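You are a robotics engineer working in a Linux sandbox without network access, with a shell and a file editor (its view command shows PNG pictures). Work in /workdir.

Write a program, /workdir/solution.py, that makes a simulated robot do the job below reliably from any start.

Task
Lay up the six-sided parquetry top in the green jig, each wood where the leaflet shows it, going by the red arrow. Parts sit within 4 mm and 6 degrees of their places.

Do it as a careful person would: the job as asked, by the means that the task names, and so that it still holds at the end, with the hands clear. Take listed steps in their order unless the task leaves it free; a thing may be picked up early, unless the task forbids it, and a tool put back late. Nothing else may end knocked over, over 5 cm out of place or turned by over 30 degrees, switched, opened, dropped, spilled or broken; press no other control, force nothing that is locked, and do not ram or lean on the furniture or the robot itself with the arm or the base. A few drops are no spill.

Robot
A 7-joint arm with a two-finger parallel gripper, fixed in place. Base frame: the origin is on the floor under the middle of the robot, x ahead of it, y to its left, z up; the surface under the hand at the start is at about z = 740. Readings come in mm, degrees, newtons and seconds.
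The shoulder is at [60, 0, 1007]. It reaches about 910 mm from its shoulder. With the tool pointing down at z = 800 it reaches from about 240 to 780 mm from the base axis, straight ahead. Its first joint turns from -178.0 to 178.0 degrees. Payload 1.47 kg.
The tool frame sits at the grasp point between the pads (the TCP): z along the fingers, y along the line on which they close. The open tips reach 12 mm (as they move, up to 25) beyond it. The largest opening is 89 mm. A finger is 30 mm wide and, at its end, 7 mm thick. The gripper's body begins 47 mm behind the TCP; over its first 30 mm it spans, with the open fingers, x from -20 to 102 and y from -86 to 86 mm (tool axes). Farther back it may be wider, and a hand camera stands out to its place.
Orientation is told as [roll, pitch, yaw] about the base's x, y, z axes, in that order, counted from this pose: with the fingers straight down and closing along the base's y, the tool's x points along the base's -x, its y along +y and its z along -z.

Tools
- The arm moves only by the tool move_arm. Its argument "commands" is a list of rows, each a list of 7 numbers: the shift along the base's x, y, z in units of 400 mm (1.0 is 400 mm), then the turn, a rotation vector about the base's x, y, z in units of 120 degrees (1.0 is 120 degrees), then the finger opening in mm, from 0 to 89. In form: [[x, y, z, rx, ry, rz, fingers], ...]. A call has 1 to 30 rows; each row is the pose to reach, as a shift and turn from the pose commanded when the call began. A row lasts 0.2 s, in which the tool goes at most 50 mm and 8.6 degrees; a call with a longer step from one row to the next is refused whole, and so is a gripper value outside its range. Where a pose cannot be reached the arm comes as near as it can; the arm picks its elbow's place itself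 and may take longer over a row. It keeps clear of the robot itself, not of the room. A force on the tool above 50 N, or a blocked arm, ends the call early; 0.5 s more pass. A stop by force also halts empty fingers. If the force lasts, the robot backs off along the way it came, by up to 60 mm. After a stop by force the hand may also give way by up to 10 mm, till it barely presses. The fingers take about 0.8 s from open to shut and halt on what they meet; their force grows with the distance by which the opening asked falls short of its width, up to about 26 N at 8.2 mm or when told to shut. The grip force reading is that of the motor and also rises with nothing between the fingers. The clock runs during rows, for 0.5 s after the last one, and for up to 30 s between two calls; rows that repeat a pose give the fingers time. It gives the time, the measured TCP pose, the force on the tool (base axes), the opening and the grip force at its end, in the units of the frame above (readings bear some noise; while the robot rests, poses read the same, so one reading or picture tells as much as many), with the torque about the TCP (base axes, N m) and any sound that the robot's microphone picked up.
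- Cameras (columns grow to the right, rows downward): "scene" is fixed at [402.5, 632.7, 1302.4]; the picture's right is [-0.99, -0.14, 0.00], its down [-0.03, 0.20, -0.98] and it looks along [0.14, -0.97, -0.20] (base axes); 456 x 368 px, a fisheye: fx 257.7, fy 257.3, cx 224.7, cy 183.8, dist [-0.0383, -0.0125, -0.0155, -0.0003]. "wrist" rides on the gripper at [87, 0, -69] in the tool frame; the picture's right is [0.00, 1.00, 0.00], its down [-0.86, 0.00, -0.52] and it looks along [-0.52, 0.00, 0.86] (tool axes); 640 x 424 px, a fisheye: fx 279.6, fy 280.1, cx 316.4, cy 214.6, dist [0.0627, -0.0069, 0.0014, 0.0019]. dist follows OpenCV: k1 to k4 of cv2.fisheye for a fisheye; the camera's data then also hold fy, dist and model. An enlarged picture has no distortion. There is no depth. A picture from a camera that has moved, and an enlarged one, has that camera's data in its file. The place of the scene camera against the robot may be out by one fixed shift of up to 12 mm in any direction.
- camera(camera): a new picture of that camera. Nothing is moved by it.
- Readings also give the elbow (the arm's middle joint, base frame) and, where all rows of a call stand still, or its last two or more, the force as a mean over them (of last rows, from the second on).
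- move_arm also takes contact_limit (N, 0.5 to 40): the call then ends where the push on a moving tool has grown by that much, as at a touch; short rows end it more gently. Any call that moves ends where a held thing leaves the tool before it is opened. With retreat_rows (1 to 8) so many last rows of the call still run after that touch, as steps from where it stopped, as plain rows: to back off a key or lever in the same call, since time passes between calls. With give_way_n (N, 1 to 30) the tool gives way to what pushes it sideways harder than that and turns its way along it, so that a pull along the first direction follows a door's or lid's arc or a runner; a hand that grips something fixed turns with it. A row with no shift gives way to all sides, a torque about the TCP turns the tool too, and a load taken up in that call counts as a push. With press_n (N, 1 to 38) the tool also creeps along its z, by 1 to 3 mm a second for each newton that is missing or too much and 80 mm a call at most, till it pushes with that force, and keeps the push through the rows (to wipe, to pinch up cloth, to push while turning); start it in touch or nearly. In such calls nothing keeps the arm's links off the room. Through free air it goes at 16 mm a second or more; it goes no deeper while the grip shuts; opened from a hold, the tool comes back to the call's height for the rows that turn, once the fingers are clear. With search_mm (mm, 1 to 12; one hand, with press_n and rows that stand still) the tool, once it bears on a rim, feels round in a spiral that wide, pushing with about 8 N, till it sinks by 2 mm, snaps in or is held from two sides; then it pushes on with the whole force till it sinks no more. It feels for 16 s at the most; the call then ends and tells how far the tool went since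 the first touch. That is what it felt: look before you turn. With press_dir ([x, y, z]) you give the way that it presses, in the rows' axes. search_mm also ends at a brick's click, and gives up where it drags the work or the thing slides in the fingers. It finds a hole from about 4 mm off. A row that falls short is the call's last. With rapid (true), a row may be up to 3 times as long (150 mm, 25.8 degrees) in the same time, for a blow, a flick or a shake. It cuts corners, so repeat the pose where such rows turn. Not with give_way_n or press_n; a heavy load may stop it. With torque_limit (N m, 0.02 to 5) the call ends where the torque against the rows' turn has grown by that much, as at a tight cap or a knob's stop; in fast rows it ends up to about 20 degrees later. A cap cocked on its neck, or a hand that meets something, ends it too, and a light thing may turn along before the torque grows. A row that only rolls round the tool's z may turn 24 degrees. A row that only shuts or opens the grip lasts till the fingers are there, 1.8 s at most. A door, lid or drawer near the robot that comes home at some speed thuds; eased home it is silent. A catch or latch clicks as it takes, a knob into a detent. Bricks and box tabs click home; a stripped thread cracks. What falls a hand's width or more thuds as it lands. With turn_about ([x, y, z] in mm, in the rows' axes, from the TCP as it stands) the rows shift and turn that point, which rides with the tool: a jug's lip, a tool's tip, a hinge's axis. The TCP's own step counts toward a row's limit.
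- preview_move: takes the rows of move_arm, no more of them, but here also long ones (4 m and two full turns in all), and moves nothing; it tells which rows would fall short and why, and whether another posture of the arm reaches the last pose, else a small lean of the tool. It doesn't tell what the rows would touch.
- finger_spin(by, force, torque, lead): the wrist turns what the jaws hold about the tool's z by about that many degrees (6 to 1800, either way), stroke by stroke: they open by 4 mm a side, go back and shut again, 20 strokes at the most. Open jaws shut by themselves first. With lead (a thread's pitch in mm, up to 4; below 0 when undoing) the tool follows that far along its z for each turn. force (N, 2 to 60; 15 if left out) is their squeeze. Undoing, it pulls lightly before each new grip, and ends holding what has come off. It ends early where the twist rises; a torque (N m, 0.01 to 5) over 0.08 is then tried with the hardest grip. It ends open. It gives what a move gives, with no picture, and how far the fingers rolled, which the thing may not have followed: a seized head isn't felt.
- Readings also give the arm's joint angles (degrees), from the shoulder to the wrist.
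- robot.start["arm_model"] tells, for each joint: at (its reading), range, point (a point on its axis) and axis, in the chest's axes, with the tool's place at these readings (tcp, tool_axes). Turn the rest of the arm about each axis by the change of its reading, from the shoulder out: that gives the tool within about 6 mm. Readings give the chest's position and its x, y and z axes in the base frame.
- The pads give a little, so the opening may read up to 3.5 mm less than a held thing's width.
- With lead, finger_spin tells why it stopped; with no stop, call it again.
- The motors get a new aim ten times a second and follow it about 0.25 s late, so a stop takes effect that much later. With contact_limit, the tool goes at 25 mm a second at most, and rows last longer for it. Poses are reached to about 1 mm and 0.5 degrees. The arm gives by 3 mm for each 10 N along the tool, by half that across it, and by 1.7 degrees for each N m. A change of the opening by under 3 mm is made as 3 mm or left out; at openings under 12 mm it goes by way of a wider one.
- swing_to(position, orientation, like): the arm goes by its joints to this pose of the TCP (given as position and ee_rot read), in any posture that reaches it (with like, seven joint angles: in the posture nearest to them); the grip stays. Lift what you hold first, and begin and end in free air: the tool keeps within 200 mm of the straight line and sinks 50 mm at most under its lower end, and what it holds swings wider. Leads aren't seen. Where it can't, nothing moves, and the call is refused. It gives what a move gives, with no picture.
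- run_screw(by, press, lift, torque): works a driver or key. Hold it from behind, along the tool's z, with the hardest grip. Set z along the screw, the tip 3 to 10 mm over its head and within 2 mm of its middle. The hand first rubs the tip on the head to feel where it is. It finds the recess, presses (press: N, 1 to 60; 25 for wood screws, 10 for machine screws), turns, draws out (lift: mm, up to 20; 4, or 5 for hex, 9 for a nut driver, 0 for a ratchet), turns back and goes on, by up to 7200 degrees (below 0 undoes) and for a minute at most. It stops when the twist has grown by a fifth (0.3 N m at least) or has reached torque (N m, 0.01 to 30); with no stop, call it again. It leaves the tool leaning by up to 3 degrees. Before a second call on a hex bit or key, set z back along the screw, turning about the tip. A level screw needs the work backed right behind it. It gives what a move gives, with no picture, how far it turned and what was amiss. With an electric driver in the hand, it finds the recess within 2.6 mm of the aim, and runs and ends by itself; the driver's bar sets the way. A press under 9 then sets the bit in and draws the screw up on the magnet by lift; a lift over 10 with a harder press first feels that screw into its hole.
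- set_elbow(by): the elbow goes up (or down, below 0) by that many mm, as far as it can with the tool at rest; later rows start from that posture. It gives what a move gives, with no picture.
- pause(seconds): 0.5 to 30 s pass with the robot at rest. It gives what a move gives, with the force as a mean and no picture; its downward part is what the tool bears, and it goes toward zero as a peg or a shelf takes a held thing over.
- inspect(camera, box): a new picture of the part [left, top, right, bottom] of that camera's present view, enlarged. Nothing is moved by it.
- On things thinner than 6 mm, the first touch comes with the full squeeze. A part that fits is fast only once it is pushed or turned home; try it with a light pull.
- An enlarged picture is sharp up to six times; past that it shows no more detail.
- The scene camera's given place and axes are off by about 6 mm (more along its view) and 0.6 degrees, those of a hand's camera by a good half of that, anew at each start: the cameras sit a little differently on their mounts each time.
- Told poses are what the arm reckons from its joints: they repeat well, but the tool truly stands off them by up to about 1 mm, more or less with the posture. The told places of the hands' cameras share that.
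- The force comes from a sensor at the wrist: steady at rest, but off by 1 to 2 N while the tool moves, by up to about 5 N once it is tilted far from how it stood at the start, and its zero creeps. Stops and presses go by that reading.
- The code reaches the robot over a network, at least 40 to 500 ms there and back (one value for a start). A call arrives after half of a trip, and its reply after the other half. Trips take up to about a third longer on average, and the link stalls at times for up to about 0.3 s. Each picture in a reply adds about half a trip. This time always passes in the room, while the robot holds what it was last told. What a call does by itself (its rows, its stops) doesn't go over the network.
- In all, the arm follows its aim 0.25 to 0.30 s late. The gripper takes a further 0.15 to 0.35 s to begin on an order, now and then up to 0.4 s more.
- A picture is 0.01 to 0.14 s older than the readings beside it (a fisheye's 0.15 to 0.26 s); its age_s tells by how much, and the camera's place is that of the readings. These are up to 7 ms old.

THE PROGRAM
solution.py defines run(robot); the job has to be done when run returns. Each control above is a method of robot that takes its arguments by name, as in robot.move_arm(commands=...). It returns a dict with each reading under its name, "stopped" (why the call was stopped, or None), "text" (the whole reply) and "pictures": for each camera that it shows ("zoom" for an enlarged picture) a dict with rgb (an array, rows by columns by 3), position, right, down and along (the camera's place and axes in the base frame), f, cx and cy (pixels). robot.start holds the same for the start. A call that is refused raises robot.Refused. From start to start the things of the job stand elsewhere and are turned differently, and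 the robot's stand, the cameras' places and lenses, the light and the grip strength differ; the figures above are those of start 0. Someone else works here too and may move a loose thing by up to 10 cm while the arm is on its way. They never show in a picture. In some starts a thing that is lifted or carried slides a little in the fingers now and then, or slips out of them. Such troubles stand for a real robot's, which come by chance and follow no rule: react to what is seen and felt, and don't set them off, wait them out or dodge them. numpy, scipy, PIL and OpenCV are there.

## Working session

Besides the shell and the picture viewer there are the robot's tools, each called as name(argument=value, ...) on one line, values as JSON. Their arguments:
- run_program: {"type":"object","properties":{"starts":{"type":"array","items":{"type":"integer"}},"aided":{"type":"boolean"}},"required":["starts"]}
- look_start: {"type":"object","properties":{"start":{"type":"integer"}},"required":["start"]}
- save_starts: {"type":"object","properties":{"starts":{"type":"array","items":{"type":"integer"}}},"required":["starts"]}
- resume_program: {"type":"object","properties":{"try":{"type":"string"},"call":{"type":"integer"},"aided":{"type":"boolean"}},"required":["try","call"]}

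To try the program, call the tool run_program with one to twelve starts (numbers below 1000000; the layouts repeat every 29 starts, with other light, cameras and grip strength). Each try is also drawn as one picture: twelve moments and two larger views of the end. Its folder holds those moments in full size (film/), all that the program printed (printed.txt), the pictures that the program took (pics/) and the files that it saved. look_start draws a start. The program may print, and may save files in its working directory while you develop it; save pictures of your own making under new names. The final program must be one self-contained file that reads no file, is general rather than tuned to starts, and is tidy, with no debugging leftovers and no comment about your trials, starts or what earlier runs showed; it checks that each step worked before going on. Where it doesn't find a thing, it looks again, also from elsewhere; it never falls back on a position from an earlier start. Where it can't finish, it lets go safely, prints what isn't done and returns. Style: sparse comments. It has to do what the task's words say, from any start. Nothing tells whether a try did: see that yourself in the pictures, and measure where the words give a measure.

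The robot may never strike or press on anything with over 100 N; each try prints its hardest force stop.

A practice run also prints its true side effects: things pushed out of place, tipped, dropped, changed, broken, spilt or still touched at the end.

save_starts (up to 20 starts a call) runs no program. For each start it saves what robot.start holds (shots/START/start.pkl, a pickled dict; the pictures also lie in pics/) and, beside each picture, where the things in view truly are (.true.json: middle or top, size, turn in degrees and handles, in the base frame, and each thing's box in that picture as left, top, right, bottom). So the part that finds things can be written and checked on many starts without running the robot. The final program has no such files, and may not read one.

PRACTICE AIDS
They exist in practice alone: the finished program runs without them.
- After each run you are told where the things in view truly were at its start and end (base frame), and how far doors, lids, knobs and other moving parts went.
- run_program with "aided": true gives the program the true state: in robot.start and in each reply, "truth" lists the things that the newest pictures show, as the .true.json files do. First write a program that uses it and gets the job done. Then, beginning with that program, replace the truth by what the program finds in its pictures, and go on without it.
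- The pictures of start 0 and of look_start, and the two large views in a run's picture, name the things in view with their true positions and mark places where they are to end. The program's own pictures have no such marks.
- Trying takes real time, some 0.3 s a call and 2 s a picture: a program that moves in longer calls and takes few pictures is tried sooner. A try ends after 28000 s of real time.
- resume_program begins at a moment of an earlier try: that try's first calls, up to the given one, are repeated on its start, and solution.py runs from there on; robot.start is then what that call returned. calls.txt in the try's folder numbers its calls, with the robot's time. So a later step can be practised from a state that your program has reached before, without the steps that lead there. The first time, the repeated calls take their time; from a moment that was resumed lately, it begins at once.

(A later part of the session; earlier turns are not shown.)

```bash
cd /workdir && cat src/30_parts.py src/35_strays.py src/40_leaflet.py
```

```text
# ---------------------------------------------------------------- the parts

FLAT = (50, 50, 0.01, 0.01, 0.01, 50)


class Shape:
    """A bevelled prism about its middle; a grip is the normal and the distance of two parallel faces."""

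    def __init__(self, outline, across, sides, turns):
        self.outline, self.across, self.turns = np.array(outline, float), across, turns
        self.grips = [(unit(angle), across) for angle in sides] + [(np.array([0.0, 0.0, 1.0]), THICK)]
        high = THICK / 2
        self.solid = Solid(np.vstack([self.ring(0, BEVEL_HIGH - high), self.ring(0, high - BEVEL_HIGH),
                                      self.ring(-BEVEL_IN, -high), self.ring(-BEVEL_IN, high)]))
        self.sharp = Solid(np.vstack([self.ring(-BEVEL_IN / 2, side * (high - BEVEL_HIGH / 2)) for side in (-1, 1)]))
        face = grid(np.arange(-60, 60, 3), np.arange(-30, 30, 3), high).reshape(-1, 3)
        self.face = face[self.outside(face) < -3]

    @property
    def normals(self):
        ways = np.roll(self.outline, -1, 0) - self.outline
        return ways[:, ::-1] * (1, -1) / np.linalg.norm(ways, axis=1, keepdims=True)

    def ring(self, grow, z):
        after, before = self.normals, np.roll(self.normals, 1, 0)
        corners = self.outline + grow * (after + before) / (1 + (after * before).sum(1, keepdims=True))
        return np.column_stack([corners, np.full(len(corners), z)])

    def rim(self, grow):
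        ring = self.ring(grow, THICK / 2)
        return np.vstack([ring + share * (np.roll(ring, -1, 0) - ring) for share in np.linspace(0.1, 0.9, 8)])

    def side_of(self, points):
        return ((points[..., None, :2] - self.outline) * self.normals).sum(-1).argmax(-1)

    def outside(self, points):
        """How far the points lie outside the outline, seen from above."""
        offsets = points[..., None, :2] - self.outline
        ways = np.roll(self.outline, -1, 0) - self.outline
        share = np.clip((offsets * ways).sum(-1) / (ways ** 2).sum(-1), 0, 1)
        depth = (offsets * self.normals).sum(-1).max(-1)
        return np.where(depth > 0, np.linalg.norm(offsets - share[..., None] * ways, axis=-1).min(-1), depth)


LOZENGE = Shape([(38.4, 0), (0, 22.17), (-38.4, 0), (0, -22.17)], 38.4, (60, 120), (0, 180))
STRIP = Shape([(57.35, -10.75), (44.94, 10.75), (-44.94, 10.75), (-57.35, -10.75)], 21.5, (90,), (0,))


def shape_of(kind):
    return STRIP if kind == "strip" else LOZENGE


class Part:
    def __init__(self, kind, pose, merit=0.0):
        self.kind, self.shape, self.pose, self.merit = kind, shape_of(kind), pose, merit

    def hides(self, eye, points):
        own = inverse(self.pose)
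        return self.shape.solid.hides(apply(own, eye), apply(own, points))

    def outside(self, points):
        return self.shape.sharp.above(apply(inverse(self.pose), points)).max(-1)

    def height_at(self, points):
        """The height of its upper side over these points, or 0 beside it."""
        faces = self.shape.sharp.faces @ inverse(self.pose)
        rise = np.where(abs(faces[:, 2]) < 1e-6, 1e-6, faces[:, 2])
        heights = -(points[..., :2] @ faces[:, :2].T + faces[:, 3]) / rise
        top, bottom = heights[..., rise > 0].min(-1), heights[..., rise < 0].max(-1)
        return top * (top > bottom)

    def settled(self, floor_z):
        """The part resting at this height on the face that points down most."""
        normals = self.shape.sharp.faces[:, :3] @ self.pose[:3, :3].T
        pose = self.pose.copy()
        pose[:3, :3] = Rotation.align_vectors([(0, 0, -1)], [normals[normals[:, 2].argmin()]])[0].as_matrix() @ pose[:3, :3]
        return self.at(raised(pose, floor_z - self.at(pose).bottom()))

    def overlaps(self, other):
        return np.mean(other.height_at(apply(self.pose, self.shape.face)) > 0) > 0.1

    def corners(self):
        return apply(self.pose, self.shape.solid.corners)

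    def bottom(self):
        return self.corners()[:, 2].min()

    def at(self, pose):
        return Part(self.kind, pose, self.merit)

    def surround(self, margin):
        return apply(self.pose, np.vstack([self.shape.ring(0, 0) + shift for shift in circle(margin, 8)]))


def part_matcher(view, shape, others=()):
    def matcher(pose, reach):
        eye = apply(inverse(pose), view.eye)
        outline, creases = shape.solid.edges(eye, 1), shape.sharp.edges(eye, 2)
        points, ways = (np.vstack(pair) for pair in zip(outline, creases))
        on_outline = np.arange(len(points)) < len(outline[0])
        # A side's lower edge is often lost in its shadow, and its upper edge may be lit like the face.
        paired = (abs(ways[:, 2]) < 0.5) & (~on_outline | (points[:, 2] * eye[2] < 0))
        twins = np.where(paired[:, None], points * (1, 1, -1), points)
        seen = in_sight(view, apply(pose, points), others)
        match = Match(view, pose, points[seen], ways[seen], reach, on_outline[seen], twins[seen])
        match.share_seen = seen.mean()
        return match
    return matcher


def bevel_matcher(view, shape):
    """For close-ups, in which both edges of a bevel show."""
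    def matcher(pose, reach):
        eye = apply(inverse(pose), view.eye)
        outline, creases = shape.solid.edges(eye, 1), shape.solid.edges(eye, 2)
        points, ways = (np.vstack(pair) for pair in zip(outline, creases))
        across = np.column_stack([BEVEL_IN * shape.normals[shape.side_of(points)], np.full(len(points), -BEVEL_HIGH)])
        paired = (np.arange(len(points)) >= len(outline[0])) & (abs(ways[:, 2]) < 0.5) & (points[:, 2] > 0)
        twins = points + across * (paired * np.where(points[:, 2] > THICK / 2 - 0.1, 1, -1))[:, None]
        seen = view.frames(apply(pose, points))
        return Match(view, pose, points[seen], ways[seen], reach, twins=twins[seen])
    return matcher


def fit_held(view, part):
    """The part as it sits between the pads, on which it may have slid and turned."""
    pivot = view.tool @ frame((0, 0, 20))

    def fit(slide, sink, pitch, reaches):
        pose = pivot @ frame((slide, 0, sink), (0, pitch, 0)) @ inverse(pivot) @ part.pose
        pose, match = adjust(bevel_matcher(view, part.shape), pose, [5] * 6, reaches)
        good, side = (match.weight > 0.1) & (abs(match.errors(pose)) < 0.2), part.shape.side_of(match.points)
        return Part(part.kind, pose, np.mean([good[side == k].sum() / max((side == k).sum(), 1) for k in range(4)]))

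    def polish(best):
        for _ in range(4):
            moved = inverse(pivot) @ best.pose @ inverse(part.pose) @ pivot
            state, before = np.array([moved[0, 3], moved[2, 3], turn_between(np.eye(4), moved)[1]]), best.merit
            best = clearest(fit(*state + hop, (1, 0.7, 0.5, 0.4, 0.3))
                            for hop in itertools.product((0, -1.3, 1.3), (0, -1.8, 1.8), (0, -2, 2)))
            if best.merit < before + 0.04 or best.merit > 0.85:
                break
        return best

    slid = clearest(fit(*guess, (4, 3, 2, 1, 0.6, 0.4))
                    for guess in itertools.product((0, -6, 6), (0, 5), (0, -10, 10)))
    return clearest([polish(Part(part.kind, part.pose)), polish(slid)])


def clearest(parts):
    return max(parts, key=lambda part: part.merit)


def fit_merit(view, shape, pose, others=(), least_seen=0.75):
    """From 0 to 1: how well the picture bears out every side of a part at this pose."""
    match = part_matcher(view, shape, others)(pose, 2.5)
    if match.share_seen < least_seen:
        return 0.0
    good = (match.weight > 0.5) & (abs(match.errors(pose)) < 0.7 + 0.7 / match.scale)
    side = shape.side_of(match.points)
    upper, lower = match.points[:, 2] > 0.4 * THICK, match.points[:, 2] < -0.4 * THICK
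    shares = [[good[(side == k) & rim].mean() for rim in (upper, lower) if ((side == k) & rim).sum() > 3]
              for k in range(len(shape.outline))]
    shares = [max(pair) for pair in shares if pair]
    return float(np.mean(shares) + min(shares)) / 2 - 0.1 * (4 - len(shares)) if shares else 0.0


def face_colour(view, part):
    return np.median(view.colours(apply(part.pose, part.shape.face)), axis=0)


def track(view, part):
    """A level part where its face now shows, close to where it was; the merit tells how clearly."""
    colour, pose = face_colour(view, part), part.pose
    rims = np.array([part.shape.rim(grow) for grow in (-2.2, -1.3, -0.3, 0.4)])
    for step in (2.0, 1.0, 0.4, 0.15):
        span = step * np.arange(-4, 5)
        turned, shifts = [pose @ level((0, 0, 0), 1.4 * turn) for turn in span], grid(span, span).reshape(-1, 3)
        points = np.array([apply(trial, rims) for trial in turned])[:, None] + shifts[:, None, None]
        unlike = np.tanh(np.linalg.norm(np.log((view.colours(points) + 12) / (colour + 12)), axis=-1) / 0.6)
        merits = unlike.mean(-1) @ (-0.5, -0.5, 0.5, 0.5)
        turn, shift = np.unravel_index(merits.argmax(), merits.shape)
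        pose = frame(shifts[shift]) @ turned[turn]
    return Part(part.kind, pose, merits.max())


Patch = namedtuple("Patch", "score shape place yaw")


def wood_patches(view, middle, radius, floor_z, allowed):
    """Patches of wood of about a part's size within radius of middle, the clearest first."""
    span = np.arange(-radius - 80, radius + 80, 3.0)
    points = grid(middle[0] + span, middle[1] + span, floor_z + THICK / 2)
    rgb, seen = view.colours(points), view.shows(points)
    wanted = seen & allowed(points) & (np.linalg.norm(points[..., :2] - middle[:2], axis=-1) < radius)
    if not wanted.any():
        return []
    wood = warmth(rgb) + 0.25 * np.maximum(lightness(rgb), np.median(lightness(rgb)[seen]))
    wood[~seen] = np.median(wood[seen])
    ground = cv2.medianBlur(np.clip(100 * wood, 0, 255).astype(np.uint8), 51) / 100
    wood = np.clip((wood - ground - 0.05) / 0.2, 0, 1).astype(np.float32)
    window = grid(*[np.arange(-27, 28) * 3.0] * 2)
    patches = []
    for shape in (LOZENGE, STRIP):
        scores = []
        for yaw in range(0, 180, 10):
            outside = shape.outside(apply(level((0, 0, 0), -yaw), window))
            inner, outer = outside < 0, (outside > 7) & (outside < 17)
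            scores.append(cv2.filter2D(wood, -1, inner / inner.sum() - outer / outer.sum()))
        best, yaws = cv2.GaussianBlur(np.max(scores, axis=0), (0, 0), 1.0), 10 * np.argmax(scores, axis=0)
        peaks = (best > 0.3) & (best >= cv2.dilate(best, np.ones((9, 9)))) & wanted
        patches += [Patch(score, shape, place, yaw) for score, place, yaw in zip(best[peaks], points[peaks], yaws[peaks])]
    return sorted(patches, key=lambda patch: -patch.score)


def find_parts(view, patches):
    """The parts that lie flat at these patches."""
    parts = []
    for _, shape, place, yaw in patches:
        if any(part.merit > 0.9 and part.outside(place) < 0 for part in parts):
            continue
        for turn in ((0, 180) if shape is STRIP else (0, 30, -30, 60, -60, 90)):
            pose, _ = adjust(part_matcher(view, shape), level(place, yaw + turn), FLAT, (10, 7, 4, 2))
            merit = fit_merit(view, shape, pose)
            if merit > 0.5:
                parts.append(Part("strip" if shape is STRIP else wood_of(view, pose), pose, merit))
            if merit > 0.95 and shape is LOZENGE:
                break
    return distinct(parts)


def wood_of(view, pose):
    """Tells a lozenge's wood by its colour against the unshaded table round it."""
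    face, around = (view.colours(points[view.shows(points)])
                    for points in (apply(pose, LOZENGE.face), apply(pose, circle(72, 60))))
    face, table = np.median(face, axis=0), np.median(around[around[:, 2] >= np.median(around[:, 2])], axis=0)
    red, light = (measure(face) - measure(table) for measure in (redness, lightness))
    keep("tone", P=pose, t=(0, red, light))
    if light > 2 * red - 0.25:
        return "maple"
    return "cherry" if light + 2.5 * red > 0.5 else "walnut"


def distinct(parts):
    kept = []
    for part in sorted(parts, key=lambda part: -part.merit):
        if not any(part.overlaps(other) for other in kept):
            kept.append(part)
    return kept


# ---------------------------------------------------------------- parts that have fallen

class Sighting:
    """A picture made ready to judge many poses of a part at once."""

    def __init__(self, view, colour, parts):
        self.view = view
        smooth = cv2.GaussianBlur(view.rgb, (0, 0), 1.2)
        dx, dy = cv2.Sobel(smooth, -1, 1, 0), cv2.Sobel(smooth, -1, 0, 1)
        edges = cv2.Canny(np.int16(dx), np.int16(dy), 14, 30, L2gradient=True) > 0
        runs = 90 + np.degrees(np.arctan2(2 * (dx * dy).sum(2), (dx * dx - dy * dy).sum(2))) / 2
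        self.gaps = np.array([cv2.distanceTransform(np.uint8(~edges | (abs(wrap(runs - way, 180)) > 16)), cv2.DIST_L2, 3)
                              for way in range(0, 180, 15)])
        self.wood = likeness(smooth, colour)
        self.cover = np.zeros(edges.shape, np.float32)
        for part in parts:
            top = apply(part.pose, part.shape.ring(0, THICK / 2))
            cv2.fillConvexPoly(self.cover, np.int32(view.project(top).clip(-9999, 9999)), top[:, 2].min() - 3)

    def cells(self, pixels):
        cells = (pixels + 0.5).clip(0, np.array(self.cover.shape[::-1]) - 1).astype(int)
        return cells[..., 1], cells[..., 0]

    def edges(self, solid, facing, turns, places, within):
        """For each pose and edge point: its weight, if so many faces are turned to the eye, its pixel and how well it shows."""
        view, some = self.view, slice(1, None, 3)
        arms, ways = (rows[some] @ turns.transpose(0, 2, 1) for rows in (solid.points, solid.ways))
        points = places[:, None] + arms
        eye = np.einsum("nij,ni->nj", turns, view.eye - places)
        weights = np.isin((solid.above(eye) > 0)[:, solid.sides[some]].sum(-1), facing) / np.sqrt(solid.lengths[some])
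        pixels = view.project(points)
        step = view.project(points + ways) - pixels
        way = np.rint(np.degrees(np.arctan2(step[..., 1], step[..., 0])) / 15).astype(int) % 12
        cells = self.cells(pixels)
        gaps = self.gaps[(way, *cells)] * np.linalg.norm(eye, axis=1, keepdims=True) / view.focal[0]
        return weights, pixels, np.where(points[..., 2] < self.cover[cells], 0.5, 1 / (1 + (gaps / within) ** 2))

    def judge(self, shape, turns, places, within):
        """From 0 to 1 for each pose: how well its edges and its colour show."""
        models = [(shape.sharp, (1, 2))] if within > 1.8 else [(shape.solid, 1), (shape.sharp, 2)]
        weights, pixels, shown = map(np.hstack, zip(*(self.edges(*model, turns, places, within) for model in models)))
        middle = self.view.project(places)[:, None]
        wood = self.wood[self.cells(middle + 0.7 * (pixels - middle))].mean(1)
        return np.average(shown, 1, weights) * np.minimum(0.3 + wood, 1)


def find_stray(views, kind, colour, middle, radius, parts, height_at, random):
    """The part of this kind that lies anyhow round middle, on a scene whose height height_at gives."""
    shape = shape_of(kind)
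    sightings = [Sighting(view, colour, parts) for view in views]
    span = np.arange(-radius - 80, radius + 80, 2.0)
    heights = np.float32(height_at(grid(middle[0] + span, middle[1] + span)))

    def sunk(turns, places):
        core = places[:, None] + 0.85 * shape.sharp.points[::3] @ turns.transpose(0, 2, 1)
        return sample(heights, (core[..., :2] - middle[:2] - span[0]) / 2) - core[..., 2]

    def judge(turns, places, within):
        shown = np.mean([sighting.judge(shape, turns, places, within) for sighting in sightings], axis=0)
        return shown - sunk(turns, places).clip(0, 8).mean(1) / 10

    def guesses(count):
        places = middle + random.uniform(-radius, radius, (4 * count, 3)) * (1, 1, 0)
        wood = np.mean([each.wood[each.cells(each.view.project(places))] for each in sightings], axis=0)
        places = places[random.choice(len(places), count, p=(wood ** 3 + 1e-9) / (wood ** 3 + 1e-9).sum())]
        leans = random.normal(size=(count, 3)) * random.choice([0, 0, 10, 20, 30, 70], (count, 1))
        leans[::12] = (90, 0, 0) if kind == "strip" else 90 * unit(30)
        turns = (Rotation.from_euler("z", random.uniform(0, 360, (count, 1)), degrees=True)
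                 * Rotation.from_rotvec(leans * random.choice([-1, 1], (count, 1)), degrees=True)).as_matrix()
        places[:, 2] += sunk(turns, places).max(1) + 1.5
        return turns, places, judge(turns, places, 4)

    def refine(turns, places, within, rounds):
        scores = judge(turns, places, within)
        for _ in range(rounds):
            steps = within * random.normal(size=(len(places), 6)) * random.uniform(0.1, 1.2, (len(places), 1))
            new_turns = Rotation.from_rotvec(2.5 * steps[:, 3:], degrees=True).as_matrix() @ turns
            new_places = places + steps[:, :3]
            new_scores = judge(new_turns, new_places, within)
            better = new_scores > scores
            turns[better], places[better], scores[better] = new_turns[better], new_places[better], new_scores[better]
        return turns, places, scores

    turns, places, scores = map(np.concatenate, zip(*(guesses(3000) for _ in range(12))))
    for count, rolls, within, rounds in ((1500, 1, 4, 12), (600, 1, 3, 25), (150, 1, 2, 40), (5, 12, 1.6, 70), (12, 1, 1, 150)):
        best = np.argsort(-scores)[:count]
        rolled = turns[best, None] @ [frame(turn=(360 * k / rolls, 0, 0))[:3, :3] for k in range(rolls)]
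        turns, places, scores = refine(rolled.reshape(-1, 3, 3), places[best].repeat(rolls, 0), within, rounds)
    pose = frame(places[scores.argmax()])
    pose[:3, :3] = turns[scores.argmax()]
    return Part(kind, pose if pose[2, 2] > 0 else pose @ frame(turn=(0, 180, 0)), scores.max())


# ---------------------------------------------------------------- the leaflet

# The leaflet's frame: origin in the middle of its foot, x into the card. PLAN maps the jig onto its plan view.
LEAFLET = Solid([(x, y, z) for y in (-211, 211) for x, z in ((-2, 0), (164, 288), (200, 288), (200, 0))])
PLAN = frame(turn=(0, -60, 0)) @ frame((70, -126, 0)) @ np.diag([0.355, 0.355, 0.355, 1])


def plan_shades(points):
    """Roughly how light the plan view is printed at these points of the jig."""
    x, y = points[..., 0], points[..., 1]
    out = np.max([points @ unit(angle) for angle in FENCE_ANGLES], axis=0)
    board = (x > BOARD_X[0]) & (x < BOARD_X[1]) & (abs(y) < BOARD_Y)
    return np.select([out < FENCE_IN - STRIP.across, out < FENCE_IN, on_fence(points, 0), board],
                     [0.4, 0.55, 0.6, 0.15], 1.0).astype(np.float32)


def fit_leaflet(view, guess):
    points = grid(np.arange(-170, 150, 4.0), np.arange(-170, 170, 4.0)).reshape(-1, 3)
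    shades = plan_shades(points)

    def pose(x):
        about = frame(PLAN[:3, 3])
        return guess @ about @ level((x[0], x[1], 0), x[2]) @ inverse(about)

    def unlikeness(x):
        return -np.corrcoef(shades, view.colours(apply(pose(x) @ PLAN, points)).mean(-1))[0, 1]

    result = minimize(unlikeness, np.zeros(3), method="Nelder-Mead",
                      options={"initial_simplex": 4 * np.eye(4, 3), "xatol": 0.05})
    return pose(result.x), -result.fun


def spot_leaflet(view, table):
    """The pose of the leaflet, which stands behind the jig, and how alike it looks."""
    card = grid(np.arange(-170, 150, 9.0), np.arange(-720, 720, 9.0))
    pattern = plan_shades(card[abs(card[:, 0, 1]) < 170])
    best = (-1.0, None)
    for away, turn in itertools.product(range(150, 420, 6), range(-24, 25, 8)):
        pose = table @ level((away, PLAN[1, 3], 0), turn) @ frame((0, -PLAN[1, 3], 0))
        shown = view.colours(apply(pose @ PLAN, card)).mean(-1)
        match = cv2.matchTemplate(shown, pattern, cv2.TM_CCOEFF_NORMED).ravel()
        if match.max() > best[0]:
            best = (match.max(), pose @ frame((0, PLAN[1, 1] * card[match.argmax() + len(pattern) // 2, 0, 1], 0)))
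    return fit_leaflet(view, best[1])


def read_plan(view, leaflet):
    """The twelve lozenges that the plan view shows, as parts in the jig's frame, or None."""
    def colours(points):
        return view.colours(apply(leaflet @ PLAN, points))

    radius = PITCH / math.sqrt(3)
    knots = [PITCH * (i * unit(0) + j * unit(60)) for i in range(-3, 3) for j in range(-3, 3)]
    triangles = [[middle for middle in (knot + k * radius * unit(30) for knot in knots)
                  if max(middle @ unit(angle) for angle in FENCE_ANGLES) < 1.7 * PITCH] for k in (1, 2)]
    # Two triangles make one lozenge where no joint is drawn between them.
    joints = np.array([[np.ptp(colours(spread(a, b, 1.0)), axis=0).sum() if np.linalg.norm(a - b) < 1.1 * radius
                        else 1e6 for b in triangles[1]] for a in triangles[0]])
    pairs = [(triangles[0][i], triangles[1][j]) for i, j in zip(*linear_sum_assignment(joints))]
    light = [lightness(np.median(colours(spread(a, b, 1.0)), axis=0)) for a, b in pairs]
    order = np.argsort(light)[::-1]
    if min(light[order[k - 1]] - light[order[k]] for k in (4, 8)) < 0.04:
        return None
    return [Part(WOODS[rank // 4], level((a + b) / 2 + (0, 0, THICK / 2), heading(b - a)))
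            for rank, (a, b) in enumerate(pairs[k] for k in order)]


def border_plan():
    middle = FENCE_IN - 0.4 - STRIP.across / 2
    return [Part("strip", level(middle * unit(angle) + (0, 0, THICK / 2), angle + 90)) for angle in FENCE_ANGLES]
```

```bash
cd /workdir && cat src/50_arm.py src/60_bench.py
```

```text
# ---------------------------------------------------------------- the arm

FLIP = np.diag([-1.0, 1.0, -1.0, 1.0])
WRIST_BACK, WRIST_ASIDE = 246.8, 76.0
STRETCH = (180.0, 644.0)


def hand(place, yaw, tilt=0.0):
    """A tool pose whose camera looks along yaw; a tilt turns the camera's view downward."""
    return level(place, yaw) @ frame(turn=(0, tilt, 0)) @ FLIP


def yaw_and_lean(pose):
    upright = (pose @ FLIP)[:3, :3]
    _, _, z, w = Rotation.from_matrix(upright).as_quat()
    yaw = wrap(2 * math.degrees(math.atan2(z, w)))
    return yaw, Rotation.from_matrix(level((0, 0, 0), -yaw)[:3, :3] @ upright).as_rotvec(degrees=True)


class Arm:
    """Moves the tool to absolute poses and keeps the latest readings."""

    def __init__(self, robot):
        self.robot = robot
        self.mount = np.eye(4)
        start = robot.start
        self.shoulder = (np.array(start["chest position"])
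                         + np.array(start["arm_model"]["point"][1]) @ np.array(start["chest axes"]))
        self.opening, self.last_hold = min(start["gripper_width"], 89.0), None
        self.note(start)
        self.aim = self.pose
        self.told_camera = inverse(self.pose) @ camera_pose(start["pictures"]["wrist"])
        self.first_view = self.view(start["pictures"]["wrist"])

    def view(self, picture):
        return View(picture, self.pose, self.width, self.told_camera, self.mount)

    def note(self, reply):
        self.reply = reply
        self.pose = frame(reply["position"])
        self.pose[:3, :3] = Rotation.from_euler("xyz", reply["ee_rot"], degrees=True).as_matrix()
        self.pose = self.pose @ FLIP
        self.width = reply["gripper_width"]
        self.force, self.torque = np.array(reply["wrist_force"]), np.array(reply["torque"])
        if self.holds:
            self.last_hold = self.pose

    @property
    def holds(self):
        return self.opening == 0 and self.width > 10 and self.reply["grasp_force"] > 6

    @property
    def wound(self):
        """Whether the first joint has drifted far from the tool's bearing, which shifts the told poses."""
        return abs(wrap(self.reply["joint angles"][0] - self.bearing(self.pose))) > 45

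    def bearing(self, pose):
        return heading(pose[:3, 3] - self.shoulder)

    def radius(self, pose):
        return float(np.linalg.norm(pose[:2, 3] - self.shoulder[:2]))

    def wrist(self, pose):
        """About where the last joint stands at this pose."""
        return wrap(180 + self.bearing(pose) - yaw_and_lean(pose)[0])

    def slack(self, pose):
        """How far the arm is from being fully stretched or folded."""
        x, y, z = apply(inverse(pose), self.shoulder)
        stretch = math.hypot(math.hypot(x, y) - WRIST_ASIDE, z + WRIST_BACK)
        return min(stretch - STRETCH[0], STRETCH[1] - stretch)

    def reaches(self, pose):
        return self.slack(pose) > 0 and abs(self.wrist(pose)) < 160

    def twists(self, pose):
        """Whether a steep lean might drive the last joint to its stop."""
        return slant(pose) > 30 and abs(self.wrist(pose)) > 75

    def line(self, start, goal, step):
        """Poses from start to goal, turning the way round that the last joint allows."""
        (yaw, lean), (_, goal_lean) = yaw_and_lean(start), yaw_and_lean(goal)
        turn = wrap(self.bearing(goal) - self.bearing(start)) + self.wrist(start) - self.wrist(goal)
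        shift = goal[:3, 3] - start[:3, 3]
        swing = math.hypot(turn, np.linalg.norm(goal_lean - lean))
        count = max(1, math.ceil(max(np.linalg.norm(shift) / step, swing / 7.2)))
        return [level(start[:3, 3] + s * shift, yaw + s * turn) @ frame(turn=lean + s * (goal_lean - lean)) @ FLIP
                for s in np.arange(1, count + 1) / count]

    def rows(self, poses):
        return [[float(v) for v in (*(pose[:3, 3] - self.aim[:3, 3]) / 400,
                                    *turn_between(self.aim, pose) / 120, self.opening)] for pose in poses]

    def follow(self, poses, **options):
        """Runs through the poses; True if nothing stopped the arm."""
        for first in range(0, len(poses), 30):
            part = poses[first:first + 30]
            self.note(self.robot.move_arm(commands=self.rows(part), **options))
            if self.reply["stopped"]:
                self.aim = self.reached_on([self.aim] + part)
                return False
            if self.off(part[-1]) > 5 and self.free:
                self.aim = self.pose
                return False
            # Rows count from the commanded pose, which is never told: the readings in free air track it.
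            self.aim = between(part[-1], self.pose, 0.5 * self.free)
        return True

    @property
    def free(self):
        return np.linalg.norm(self.force) < 2.5

    def reached_on(self, poses):
        nearest = min((between(start, end, share) for start, end in zip(poses, poses[1:])
                       for share in np.linspace(0, 1, 21)), key=self.off)
        return nearest if self.off(nearest) < 3 else self.pose

    def off(self, pose):
        return apart(self.pose, pose)

    def move(self, *goals, step=40.0, opening=None, rest=0, **options):
        if opening is not None:
            self.opening = opening
        poses = [self.aim]
        for goal in goals:
            poses += self.line(poses[-1], goal, step)
        return self.follow(poses[1:] + poses[-1:] * rest, **options)

    def rise(self, by):
        goal = raised(self.aim, by)
        return self.move(goal, step=25) or self.move(goal, step=25)

    def grip(self, opening):
        self.opening = opening
        self.follow([self.aim] * 2)

    def raise_elbow(self):
        """Brings the elbow back up if it has drifted to one side."""
        sideways = unit(self.bearing(self.pose @ frame((0, 0, -WRIST_BACK))) + 90)
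        if abs((self.reply["elbow"] - self.shoulder) @ sideways) > 100:
            self.note(self.robot.set_elbow(by=300))

    def swing(self, goal):
        """Goes there by the joints, into the posture with the elbow up."""
        turn = Rotation.from_matrix((goal @ FLIP)[:3, :3]).as_euler("xyz", degrees=True)
        self.note(self.robot.swing_to(position=goal[:3, 3].tolist(), orientation=turn.tolist(),
                                      like=[self.bearing(goal), -15, 0, 115, 0, 80, self.wrist(goal)]))
        self.aim = goal if self.off(goal) < 3 else self.pose

    def eye_at(self, eye, yaw, tilt):
        pose = hand((0, 0, 0), yaw, tilt)
        pose[:3, 3] = eye - (pose @ self.told_camera @ self.mount)[:3, 3]
        return pose

    def look(self, points=None):
        """A wrist picture: the whole view, or an enlargement that holds these points."""
        if points is None:
            picture = self.robot.camera(camera="wrist")["pictures"]["wrist"]
        else:
            sight = self.first_view
            pixels = sight.project(apply(sight.pose @ inverse(self.pose @ self.told_camera @ self.mount), points))
            size = np.array(sight.rgb.shape[1::-1])
            low = np.clip(pixels.min(0), sight.centre - 205, size - 60).clip(0)
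            high = np.clip(pixels.max(0), low + 50, np.minimum(size, sight.centre + 205))
            picture = self.robot.inspect(camera="wrist", box=[int(v) for v in (*low, *high)])["pictures"]["zoom"]
        return self.view(picture)


# ---------------------------------------------------------------- the bench

def hand_spheres(width):
    """The fingers, the hand, its camera and the wrist as spheres (x, y, z, radius) in the tool's frame."""
    tip, half = tip_reach(width), width / 2
    finger = [(x, out, back, 0) for x in np.linspace(-15, 15, 13)
              for out, back in ((0, 0), (3.7, 0), (7.5, 0), (0, 7), (7.5, 7), (0, 14), (7.5, 14), (0, 21), (14, 21))]
    finger += [(0, 10, 44, 20), (0, 25, 65, 22)]
    return np.array([(x, side * (half + out), tip - back, size) for side in (-1, 1) for x, out, back, size in finger]
                    + [(0, y, -100, 44) for y in (-42, 0, 42)]
                    + [(88, y, -75, 29) for y in (-20, 20)] + [(65, 0, -115, 29)]
                    + [(0, 0, z, 55) for z in (-160, -200, -250, -290)])


class Bench:
    """What is known of the jig, the leaflet and the loose parts, and the looks that tell it."""

    def __init__(self, arm):
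        self.arm = arm
        self.jig = self.leaflet = None
        self.loose, self.slots, self.laid = [], [], {}
        self.table_spots, self.colours = [], {}
        self.unfound, self.balked = Counter(), set()
        self.random = np.random.default_rng(0)

    @property
    def table(self):
        return raised(self.jig, -BOARD_THICK)

    def on_board(self, points, grow):
        local = apply(inverse(self.jig), points)
        x, y = local[..., 0], local[..., 1]
        return (x > BOARD_X[0] - grow) & (x < BOARD_X[1] + grow) & (abs(y) < BOARD_Y + grow)

    def on_table(self, points, grow=5):
        """Which points lie among places where something has been seen to stand."""
        corners = np.vstack([apply(self.jig, BOARD.corners), *self.table_spots])
        sides = ConvexHull(corners[:, :2]).equations
        return (points[..., :2] @ sides[:, :2].T + sides[:, 2]).max(-1) < grow

    def lies_flat(self, part):
        return slant(part.pose) < 3 and part.pose[2, 3] < self.table[2, 3] + THICK / 2 + 3

    def strays(self):
        return [part for part in self.loose if not self.lies_flat(part)]

    def seat(self, slot, part):
        """The slot's pose, turned the way round that is nearer to the part's."""
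        return min((self.jig @ slot.pose @ level((0, 0, 0), turn) for turn in part.shape.turns),
                   key=lambda pose: apart(pose, part.pose))

    def askew(self):
        """The slots whose parts lie close to the allowed error or beyond it."""
        errors = {slot: inverse(self.seat(slot, part)) @ part.pose for slot, part in self.laid.items()}
        return [slot for slot, error in errors.items() if np.linalg.norm(error[:2, 3]) > 3.4 or abs(yaw_of(error)) > 5]

    def forget(self, part):
        self.loose = [other for other in self.loose if other is not part]
        self.laid = {slot: other for slot, other in self.laid.items() if other is not part}

    def height_at(self, points):
        floor = self.jig[2, 3]
        heights = np.select([on_fence(apply(inverse(self.jig), points), 0), self.on_board(points, 0)],
                            [floor + FENCE_HIGH, floor], floor - BOARD_THICK)
        return np.max([heights] + [part.height_at(points) for part in self.others()], axis=0)

    def others(self, part=None):
        return [other for other in (*self.loose, *self.laid.values()) if other is not part]

    def gaps(self, points, parts):
        """How far the points keep from the jig, the leaflet and these parts."""
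        bodies = [(solid, self.jig) for solid in (BOARD, *FENCES)] + [(LEAFLET, self.leaflet)]
        bodies += [(part.shape.sharp, part.pose) for part in parts]
        return np.min([solid.above(apply(inverse(pose), points)).max(-1) for solid, pose in bodies], axis=0)

    def room(self, pose, width, parts):
        """How far the hand keeps from the table, the jig, the leaflet and these parts."""
        spheres = hand_spheres(width)
        centres = apply(pose, spheres[:, :3])
        near = [part for part in parts if distance(part.pose, pose) < 200]
        return float((np.minimum(self.gaps(centres, near), centres[:, 2] - self.table[2, 3]) - spheres[:, 3]).min())

    def clearance(self, pose, width):
        """How far the hand keeps from the leaflet and from the robot's own column."""
        spheres = hand_spheres(width)
        centres = apply(pose, spheres[:, :3])
        gaps = np.linalg.norm(centres[:, :2] - self.arm.shoulder[:2], axis=1) - 85
        if self.leaflet is not None:
            gaps = np.minimum(gaps, LEAFLET.above(apply(inverse(self.leaflet), centres)).max(1))
        return float((gaps - spheres[:, 3]).min())

    def route(self, goal):
        arm, start = self.arm, self.arm.aim

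        def inward(pose, radius):
            moved = pose.copy()
            moved[:2, 3] = (arm.shoulder + radius * unit(arm.bearing(pose)))[:2]
            moved[2, 3] = max(start[2, 3], goal[2, 3])
            return moved

        def margins(pose):
            return np.array([self.clearance(pose, arm.opening) - 30, arm.radius(pose) - 300, arm.slack(pose)])

        def room(stops):
            return min((margins(pose) - least).min() for a, b in zip([start] + stops, stops) for pose in arm.line(a, b, 20))

        least = np.minimum(margins(start), margins(goal)).clip(max=0) - (2, 7, 3)
        straight = arm.line(start, goal, 20)
        middle = inward(straight[len(straight) // 2], 420)
        routes = [[goal], [middle, goal], [inward(start, 450), goal], [inward(goal, 450), goal],
                  [inward(start, 450), middle, inward(goal, 450), goal]]
        return next((stops for stops in routes if room(stops) >= 0), None) or max(routes, key=room)

    def travel(self, goal, **options):
        """Goes there through free air; True on arrival."""
        self.arm.raise_elbow()
        return self.arm.move(*self.route(goal), **options) and self.arm.off(goal) < 5

    def unwind(self):
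        """Brings the arm back into its easy posture, high over the near edge of the table."""
        arm = self.arm
        bearing = arm.bearing(arm.pose)
        place = arm.shoulder * (1, 1, 0) + 380 * unit(bearing) + (0, 0, self.table[2, 3] + 230)
        arm.rise(40)
        self.travel(hand(place, yaw_and_lean(arm.pose)[0]))
        arm.swing(hand(place, bearing + 180))

    def look_from(self, eye, yaw, tilt, points=None):
        arm = self.arm
        goal = arm.eye_at(eye, yaw, tilt)
        while arm.slack(goal) < 0 and arm.radius(goal) > 450:
            goal[:3, 3] -= 10 * unit(arm.bearing(goal))
        self.travel(goal, opening=89, rest=1)
        if arm.off(goal) > 25:
            dbg("UNWIND")
            self.unwind()
            self.travel(goal, rest=1)
        return arm.look(points)

    def find_jig(self):
        arm = self.arm
        seen = spot_jig(arm.first_view, TABLE_Z)
        for bearing in ([] if seen is None else [arm.bearing(seen)]) + [20, 55, -15, -50, 90, -85]:
            arm.swing(arm.eye_at(arm.shoulder + 520 * unit(bearing) + (0, 0, 120), bearing + 180, 18))
            self.jig = spot_jig(arm.look(), TABLE_Z)
            if self.jig is not None:
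                return
        raise Trouble("the jig was not found")

    def measure_jig(self):
        """Feels the board's height, then finds the jig and the camera's mount from a round of views."""
        arm = self.arm
        facing = arm.bearing(self.jig) + 180
        on_board = hand(self.jig[:3, 3] + (0, 0, tip_reach(22)), facing)
        arm.move(raised(on_board, 30), opening=22)
        if arm.move(raised(on_board, -20), step=3, contact_limit=2):
            raise Trouble("the jig's board was not felt")
        self.jig[2, 3] = arm.pose[2, 3] - tip_reach(22)
        arm.move(raised(on_board, 70))
        views = []
        for turn, tilt, height, back in ((0, 31, 280, 20), (0, 0, 170, 70), (-60, 0, 170, 70), (-120, 0, 170, 70),
                                         (-60, 31, 200, 20), (60, 0, 170, 70), (120, 0, 170, 70), (60, 31, 200, 20)):
            eye = self.jig[:3, 3] - back * unit(facing + turn) + (0, 0, height)
            arm.move(arm.eye_at(eye, facing + turn, tilt), opening=89, rest=1)
            views.append(arm.look(apply(self.jig, circle(135))))
        arm.mount, self.jig, agreement = calibrate(views, self.jig)
        self.colours["board"] = np.median(views[0].colours(apply(self.jig, circle(60, 60))), axis=0)
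        dbg("calibrated", arm.mount[:3, 3], self.jig[:3, 3], yaw_of(self.jig), agreement); keep("cal", M=arm.mount, J=self.jig)
        return agreement > 0.8

    def read_leaflet(self):
        arm = self.arm
        for x, y in ((70, -80), (90, 60), (40, -200), (60, 200)):
            eye = apply(self.jig, (x, y, 270))
            arm.move(arm.eye_at(eye, heading(eye - arm.shoulder) + 180, 50), rest=1)
            leaflet, fit = spot_leaflet(arm.look(), self.table)
            if fit < 0.6:
                continue
            view = arm.look(apply(leaflet @ PLAN, circle(260, 8)))
            leaflet, fit = fit_leaflet(view, leaflet)
            plan = read_plan(view, leaflet) if fit > 0.75 else None
            dbg("leaflet", (inverse(self.jig) @ leaflet)[:3, 3], yaw_of(inverse(self.jig) @ leaflet), fit, plan and "".join(q.kind[0] + str(round(yaw_of(q.pose) / 30) % 6) for q in plan)); keep("leaf", L=leaflet)
            if plan:
                self.leaflet, self.slots = leaflet, border_plan() + plan
                return
        raise Trouble("the leaflet could not be read")

    def update(self, view, middle, radius):
        """Brings the list of loose parts up to date round middle, and returns the patches of wood seen there."""
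        def open_table(points):
            card = inverse(self.leaflet)
            local = apply(inverse(self.jig), points)
            return (~self.on_board(points, -5) & ~LEAFLET.hides(apply(card, view.eye), apply(card, points))
                    & (abs(local[..., 0] - 120) < 360) & (abs(local[..., 1]) < 640))

        def in_view(part):
            return (self.lies_flat(part) and np.linalg.norm(part.pose[:2, 3] - middle[:2]) < radius - 15
                    and open_table(part.pose[:3, 3]) and in_sight(view, part.surround(4), strays).mean() > 0.9)

        def refit(part):
            others = [other for other in self.others(part) if distance(other.pose, part.pose) < 150]
            pose, _ = adjust(part_matcher(view, part.shape, others), part.pose, FLAT, (5, 3, 2))
            merit = fit_merit(view, part.shape, pose, others, 0.5)
            return Part(part.kind, pose, 0.45 + 0.55 * merit if apart(pose, part.pose) < 2 else merit)

        strays = self.strays()
        expected = [part for part in self.loose if in_view(part)]
        patches = wood_patches(view, middle, radius, self.table[2, 3], open_table)
        found = find_parts(view, patches) + [refit(part) for part in expected]
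        found = distinct([part for part in found if part.merit > 0.75 and not any(map(part.overlaps, strays))])
        self.loose = found + [part for part in self.loose
                              if part not in expected and not any(part.overlaps(new) for new in found)]
        self.table_spots += [part.pose[:3, 3] for part in found]
        self.colours.update({part.kind: face_colour(view, part) for part in reversed(found)})
        return patches

    def survey(self, round_number):
        """Looks over the whole table; later rounds go closer and follow up wood that no part accounts for."""
        arm, patches = self.arm, []
        side = -1 if round_number % 2 else 1
        for y in np.linspace(-460, 460, 5 + round_number) * side:
            eye = apply(self.jig, (60, y, 330 - 30 * round_number))
            out = eye - arm.shoulder
            eye[:2] -= out[:2] * max(0.0, 1 - 590 / np.linalg.norm(out[:2]))
            view = self.look_from(eye, (yaw_of(self.jig) + heading(out)) / 2 + 90 * side, 14)
            patches += self.update(view, view.eye, 420)
        dbg("survey", {k: sum(p.kind == k for p in self.loose) for k in ("strip",) + WOODS}, [round(arm.radius(p.pose)) for p in self.loose if p.kind == "walnut"])
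        places = [patch.place for patch in sorted(patches, key=lambda patch: -patch.score)
                  if self.on_table(patch.place, 80) and all(part.outside(patch.place) > 12 for part in self.loose)]
        for _ in range(2 * round_number):
            if places and self.missing():
                self.seek_strays(places[0])
                places = [place for place in places if np.linalg.norm(place - places[0]) > 80]

    def open_slots(self):
        return [slot for slot in self.slots if slot not in self.laid]

    def missing(self):
        wanted, there = (Counter(part.kind for part in parts) for parts in (self.open_slots(), self.loose))
        return wanted - there - self.unfound

    def look_round(self, place):
        arm = self.arm
        out = (place - arm.shoulder) * (1, 1, 0)
        eye = arm.shoulder * (1, 1, 0) + np.clip(np.linalg.norm(out) + 30, 390, 720) * unit(heading(out))
        self.update(self.look_from(eye + (0, 0, self.table[2, 3] + 270), heading(out) + 180, 20), place, 220)
        for look, where in ((self.seek_strays, place), (self.survey, 0), (self.seek_strays, self.jig[:3, 3]),
                            (self.survey, 1)):
            if self.missing():
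                look(where)
        self.unfound += self.missing()

    def seek_strays(self, place):
        """Looks from three sides for missing parts that lie anyhow round place."""
        arm = self.arm
        middle = np.array([*place[:2], self.jig[2, 3] + THICK])
        bearing, radius = arm.bearing(frame(middle)), arm.radius(frame(middle))
        above = middle + (np.clip(radius, 450, 690) - radius) * unit(bearing) + (0, 0, 240)
        views = []
        for turn in self.random.uniform(-30, 30) + np.array([60, -60, 180]):
            eye = above + 75 * unit(bearing + turn)
            tilt = 15 + np.clip((middle - eye) @ unit(bearing) / 5, -15, 20)
            views.append(self.look_from(eye, bearing + 180, tilt, middle + circle(160)))
            keep("sview")
        for kind in [kind for kind in self.missing().elements() if kind in self.colours]:
            near = [part for part in self.others() if distance(part.pose, frame(middle)) < 220]
            keep("stray", kind=kind, colour=self.colours[kind], middle=middle, loose=[(p.kind, p.pose) for p in self.loose], laid=[(p.kind, p.pose) for p in self.laid.values()], slots=[(s.kind, s.pose, s in self.laid) for s in self.slots])
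            part = find_stray(views, kind, self.colours[kind], middle, 110, near, self.height_at, self.random)
            dbg("STRAY", kind, part.merit, part.pose[:3, 3], "yaw", yaw_of(part.pose), "tilt", slant(part.pose), "true", near_truth(part))
            if part.merit > 0.62:
                self.admit(part)

    def admit(self, part):
        """Counts a found part as laid if it has fallen about into its slot, else as loose."""
        for slot in self.open_slots():
            if (slot.kind == part.kind and slot not in self.balked and apart(self.seat(slot, part), part.pose) < 24
                    and part.pose[2, 3] < self.jig[2, 3] + THICK / 2 + 5):
                self.laid[slot] = part.settled(self.jig[2, 3])
                return
        for height in (-BOARD_THICK, 0, THICK):
            rest = part.settled(self.jig[2, 3] + height)
            change = (rest.corners() - part.corners())[:, 2]
            if abs(change.mean()) < 4 and np.ptp(change) < 6:
                part = rest
        self.loose.append(part)

    def sight_jig(self, view, parts=()):
        """The jig's pose as it appears from the arm's present posture."""
        parts = [*parts, *(part for part in self.others() if distance(part.pose, self.jig) < 200)]
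        jig, match = adjust(lambda pose, reach: match_fences(view, pose, reach, parts),
                            self.jig, (3, 3, 0.001, 0.001, 0.001, 0.5), (3, 2, 1.2, 0.8))
        dbg("sight", len(match.points), match.agreement(jig, 0.5))
        return jig if match.agreement(jig, 0.5) > 0.6 and apart(jig, self.jig) < 4 else self.jig

    def check_jig(self):
        """Looks where the laid parts now lie, and whether a missing one lies in its slot."""
        yaw = yaw_and_lean(self.arm.pose)[0]
        view = self.look_from(self.jig[:3, 3] + (0, 0, 230) - 30 * unit(yaw), yaw, 15, apply(self.jig, circle(135)))
        view.pose = self.jig @ inverse(self.sight_jig(view)) @ view.pose
        keep("top", laid=[(self.slots.index(s), p.kind, p.pose) for s, p in self.laid.items()], pose=view.pose)
        for slot in self.slots:
            part = self.laid.get(slot) or slot.at(self.jig @ slot.pose)
            sought = slot in self.laid or (slot.kind in self.missing() + self.unfound and slot not in self.balked)
            if sought and in_sight(view, apply(part.pose, part.shape.rim(0)), self.strays()).mean() > 0.85:
                part = track(view, part)
                wood, board = (likeness(face_colour(view, part), self.colours[kind]) for kind in (part.kind, "board"))
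                self.laid.pop(slot, None)
                if part.merit > 0.35 and wood > board:
                    self.laid[slot] = part
        # The closed border shows the middle better than the fences, which lie lower.
        border = [part.pose[:3, 3] for part in self.laid.values() if part.shape is STRIP]
        if len(border) == len(FENCES):
            error = frame(np.clip(self.jig[:3, 3] - np.mean(border, axis=0), -1, 1) * (1, 1, 0))
            self.laid = {slot: part.at(error @ part.pose) for slot, part in self.laid.items()}
        dbg("LAID", *[f"{p.kind[0]}{d[0]:.1f},{d[1]:.1f},{d[5]:.1f}:{p.merit:.1f}:{likeness(face_colour(view, p), self.colours[p.kind]):.1f}" for s, p in self.laid.items() for d in [six(inverse(self.seat(s, p)) @ p.pose)]])
```

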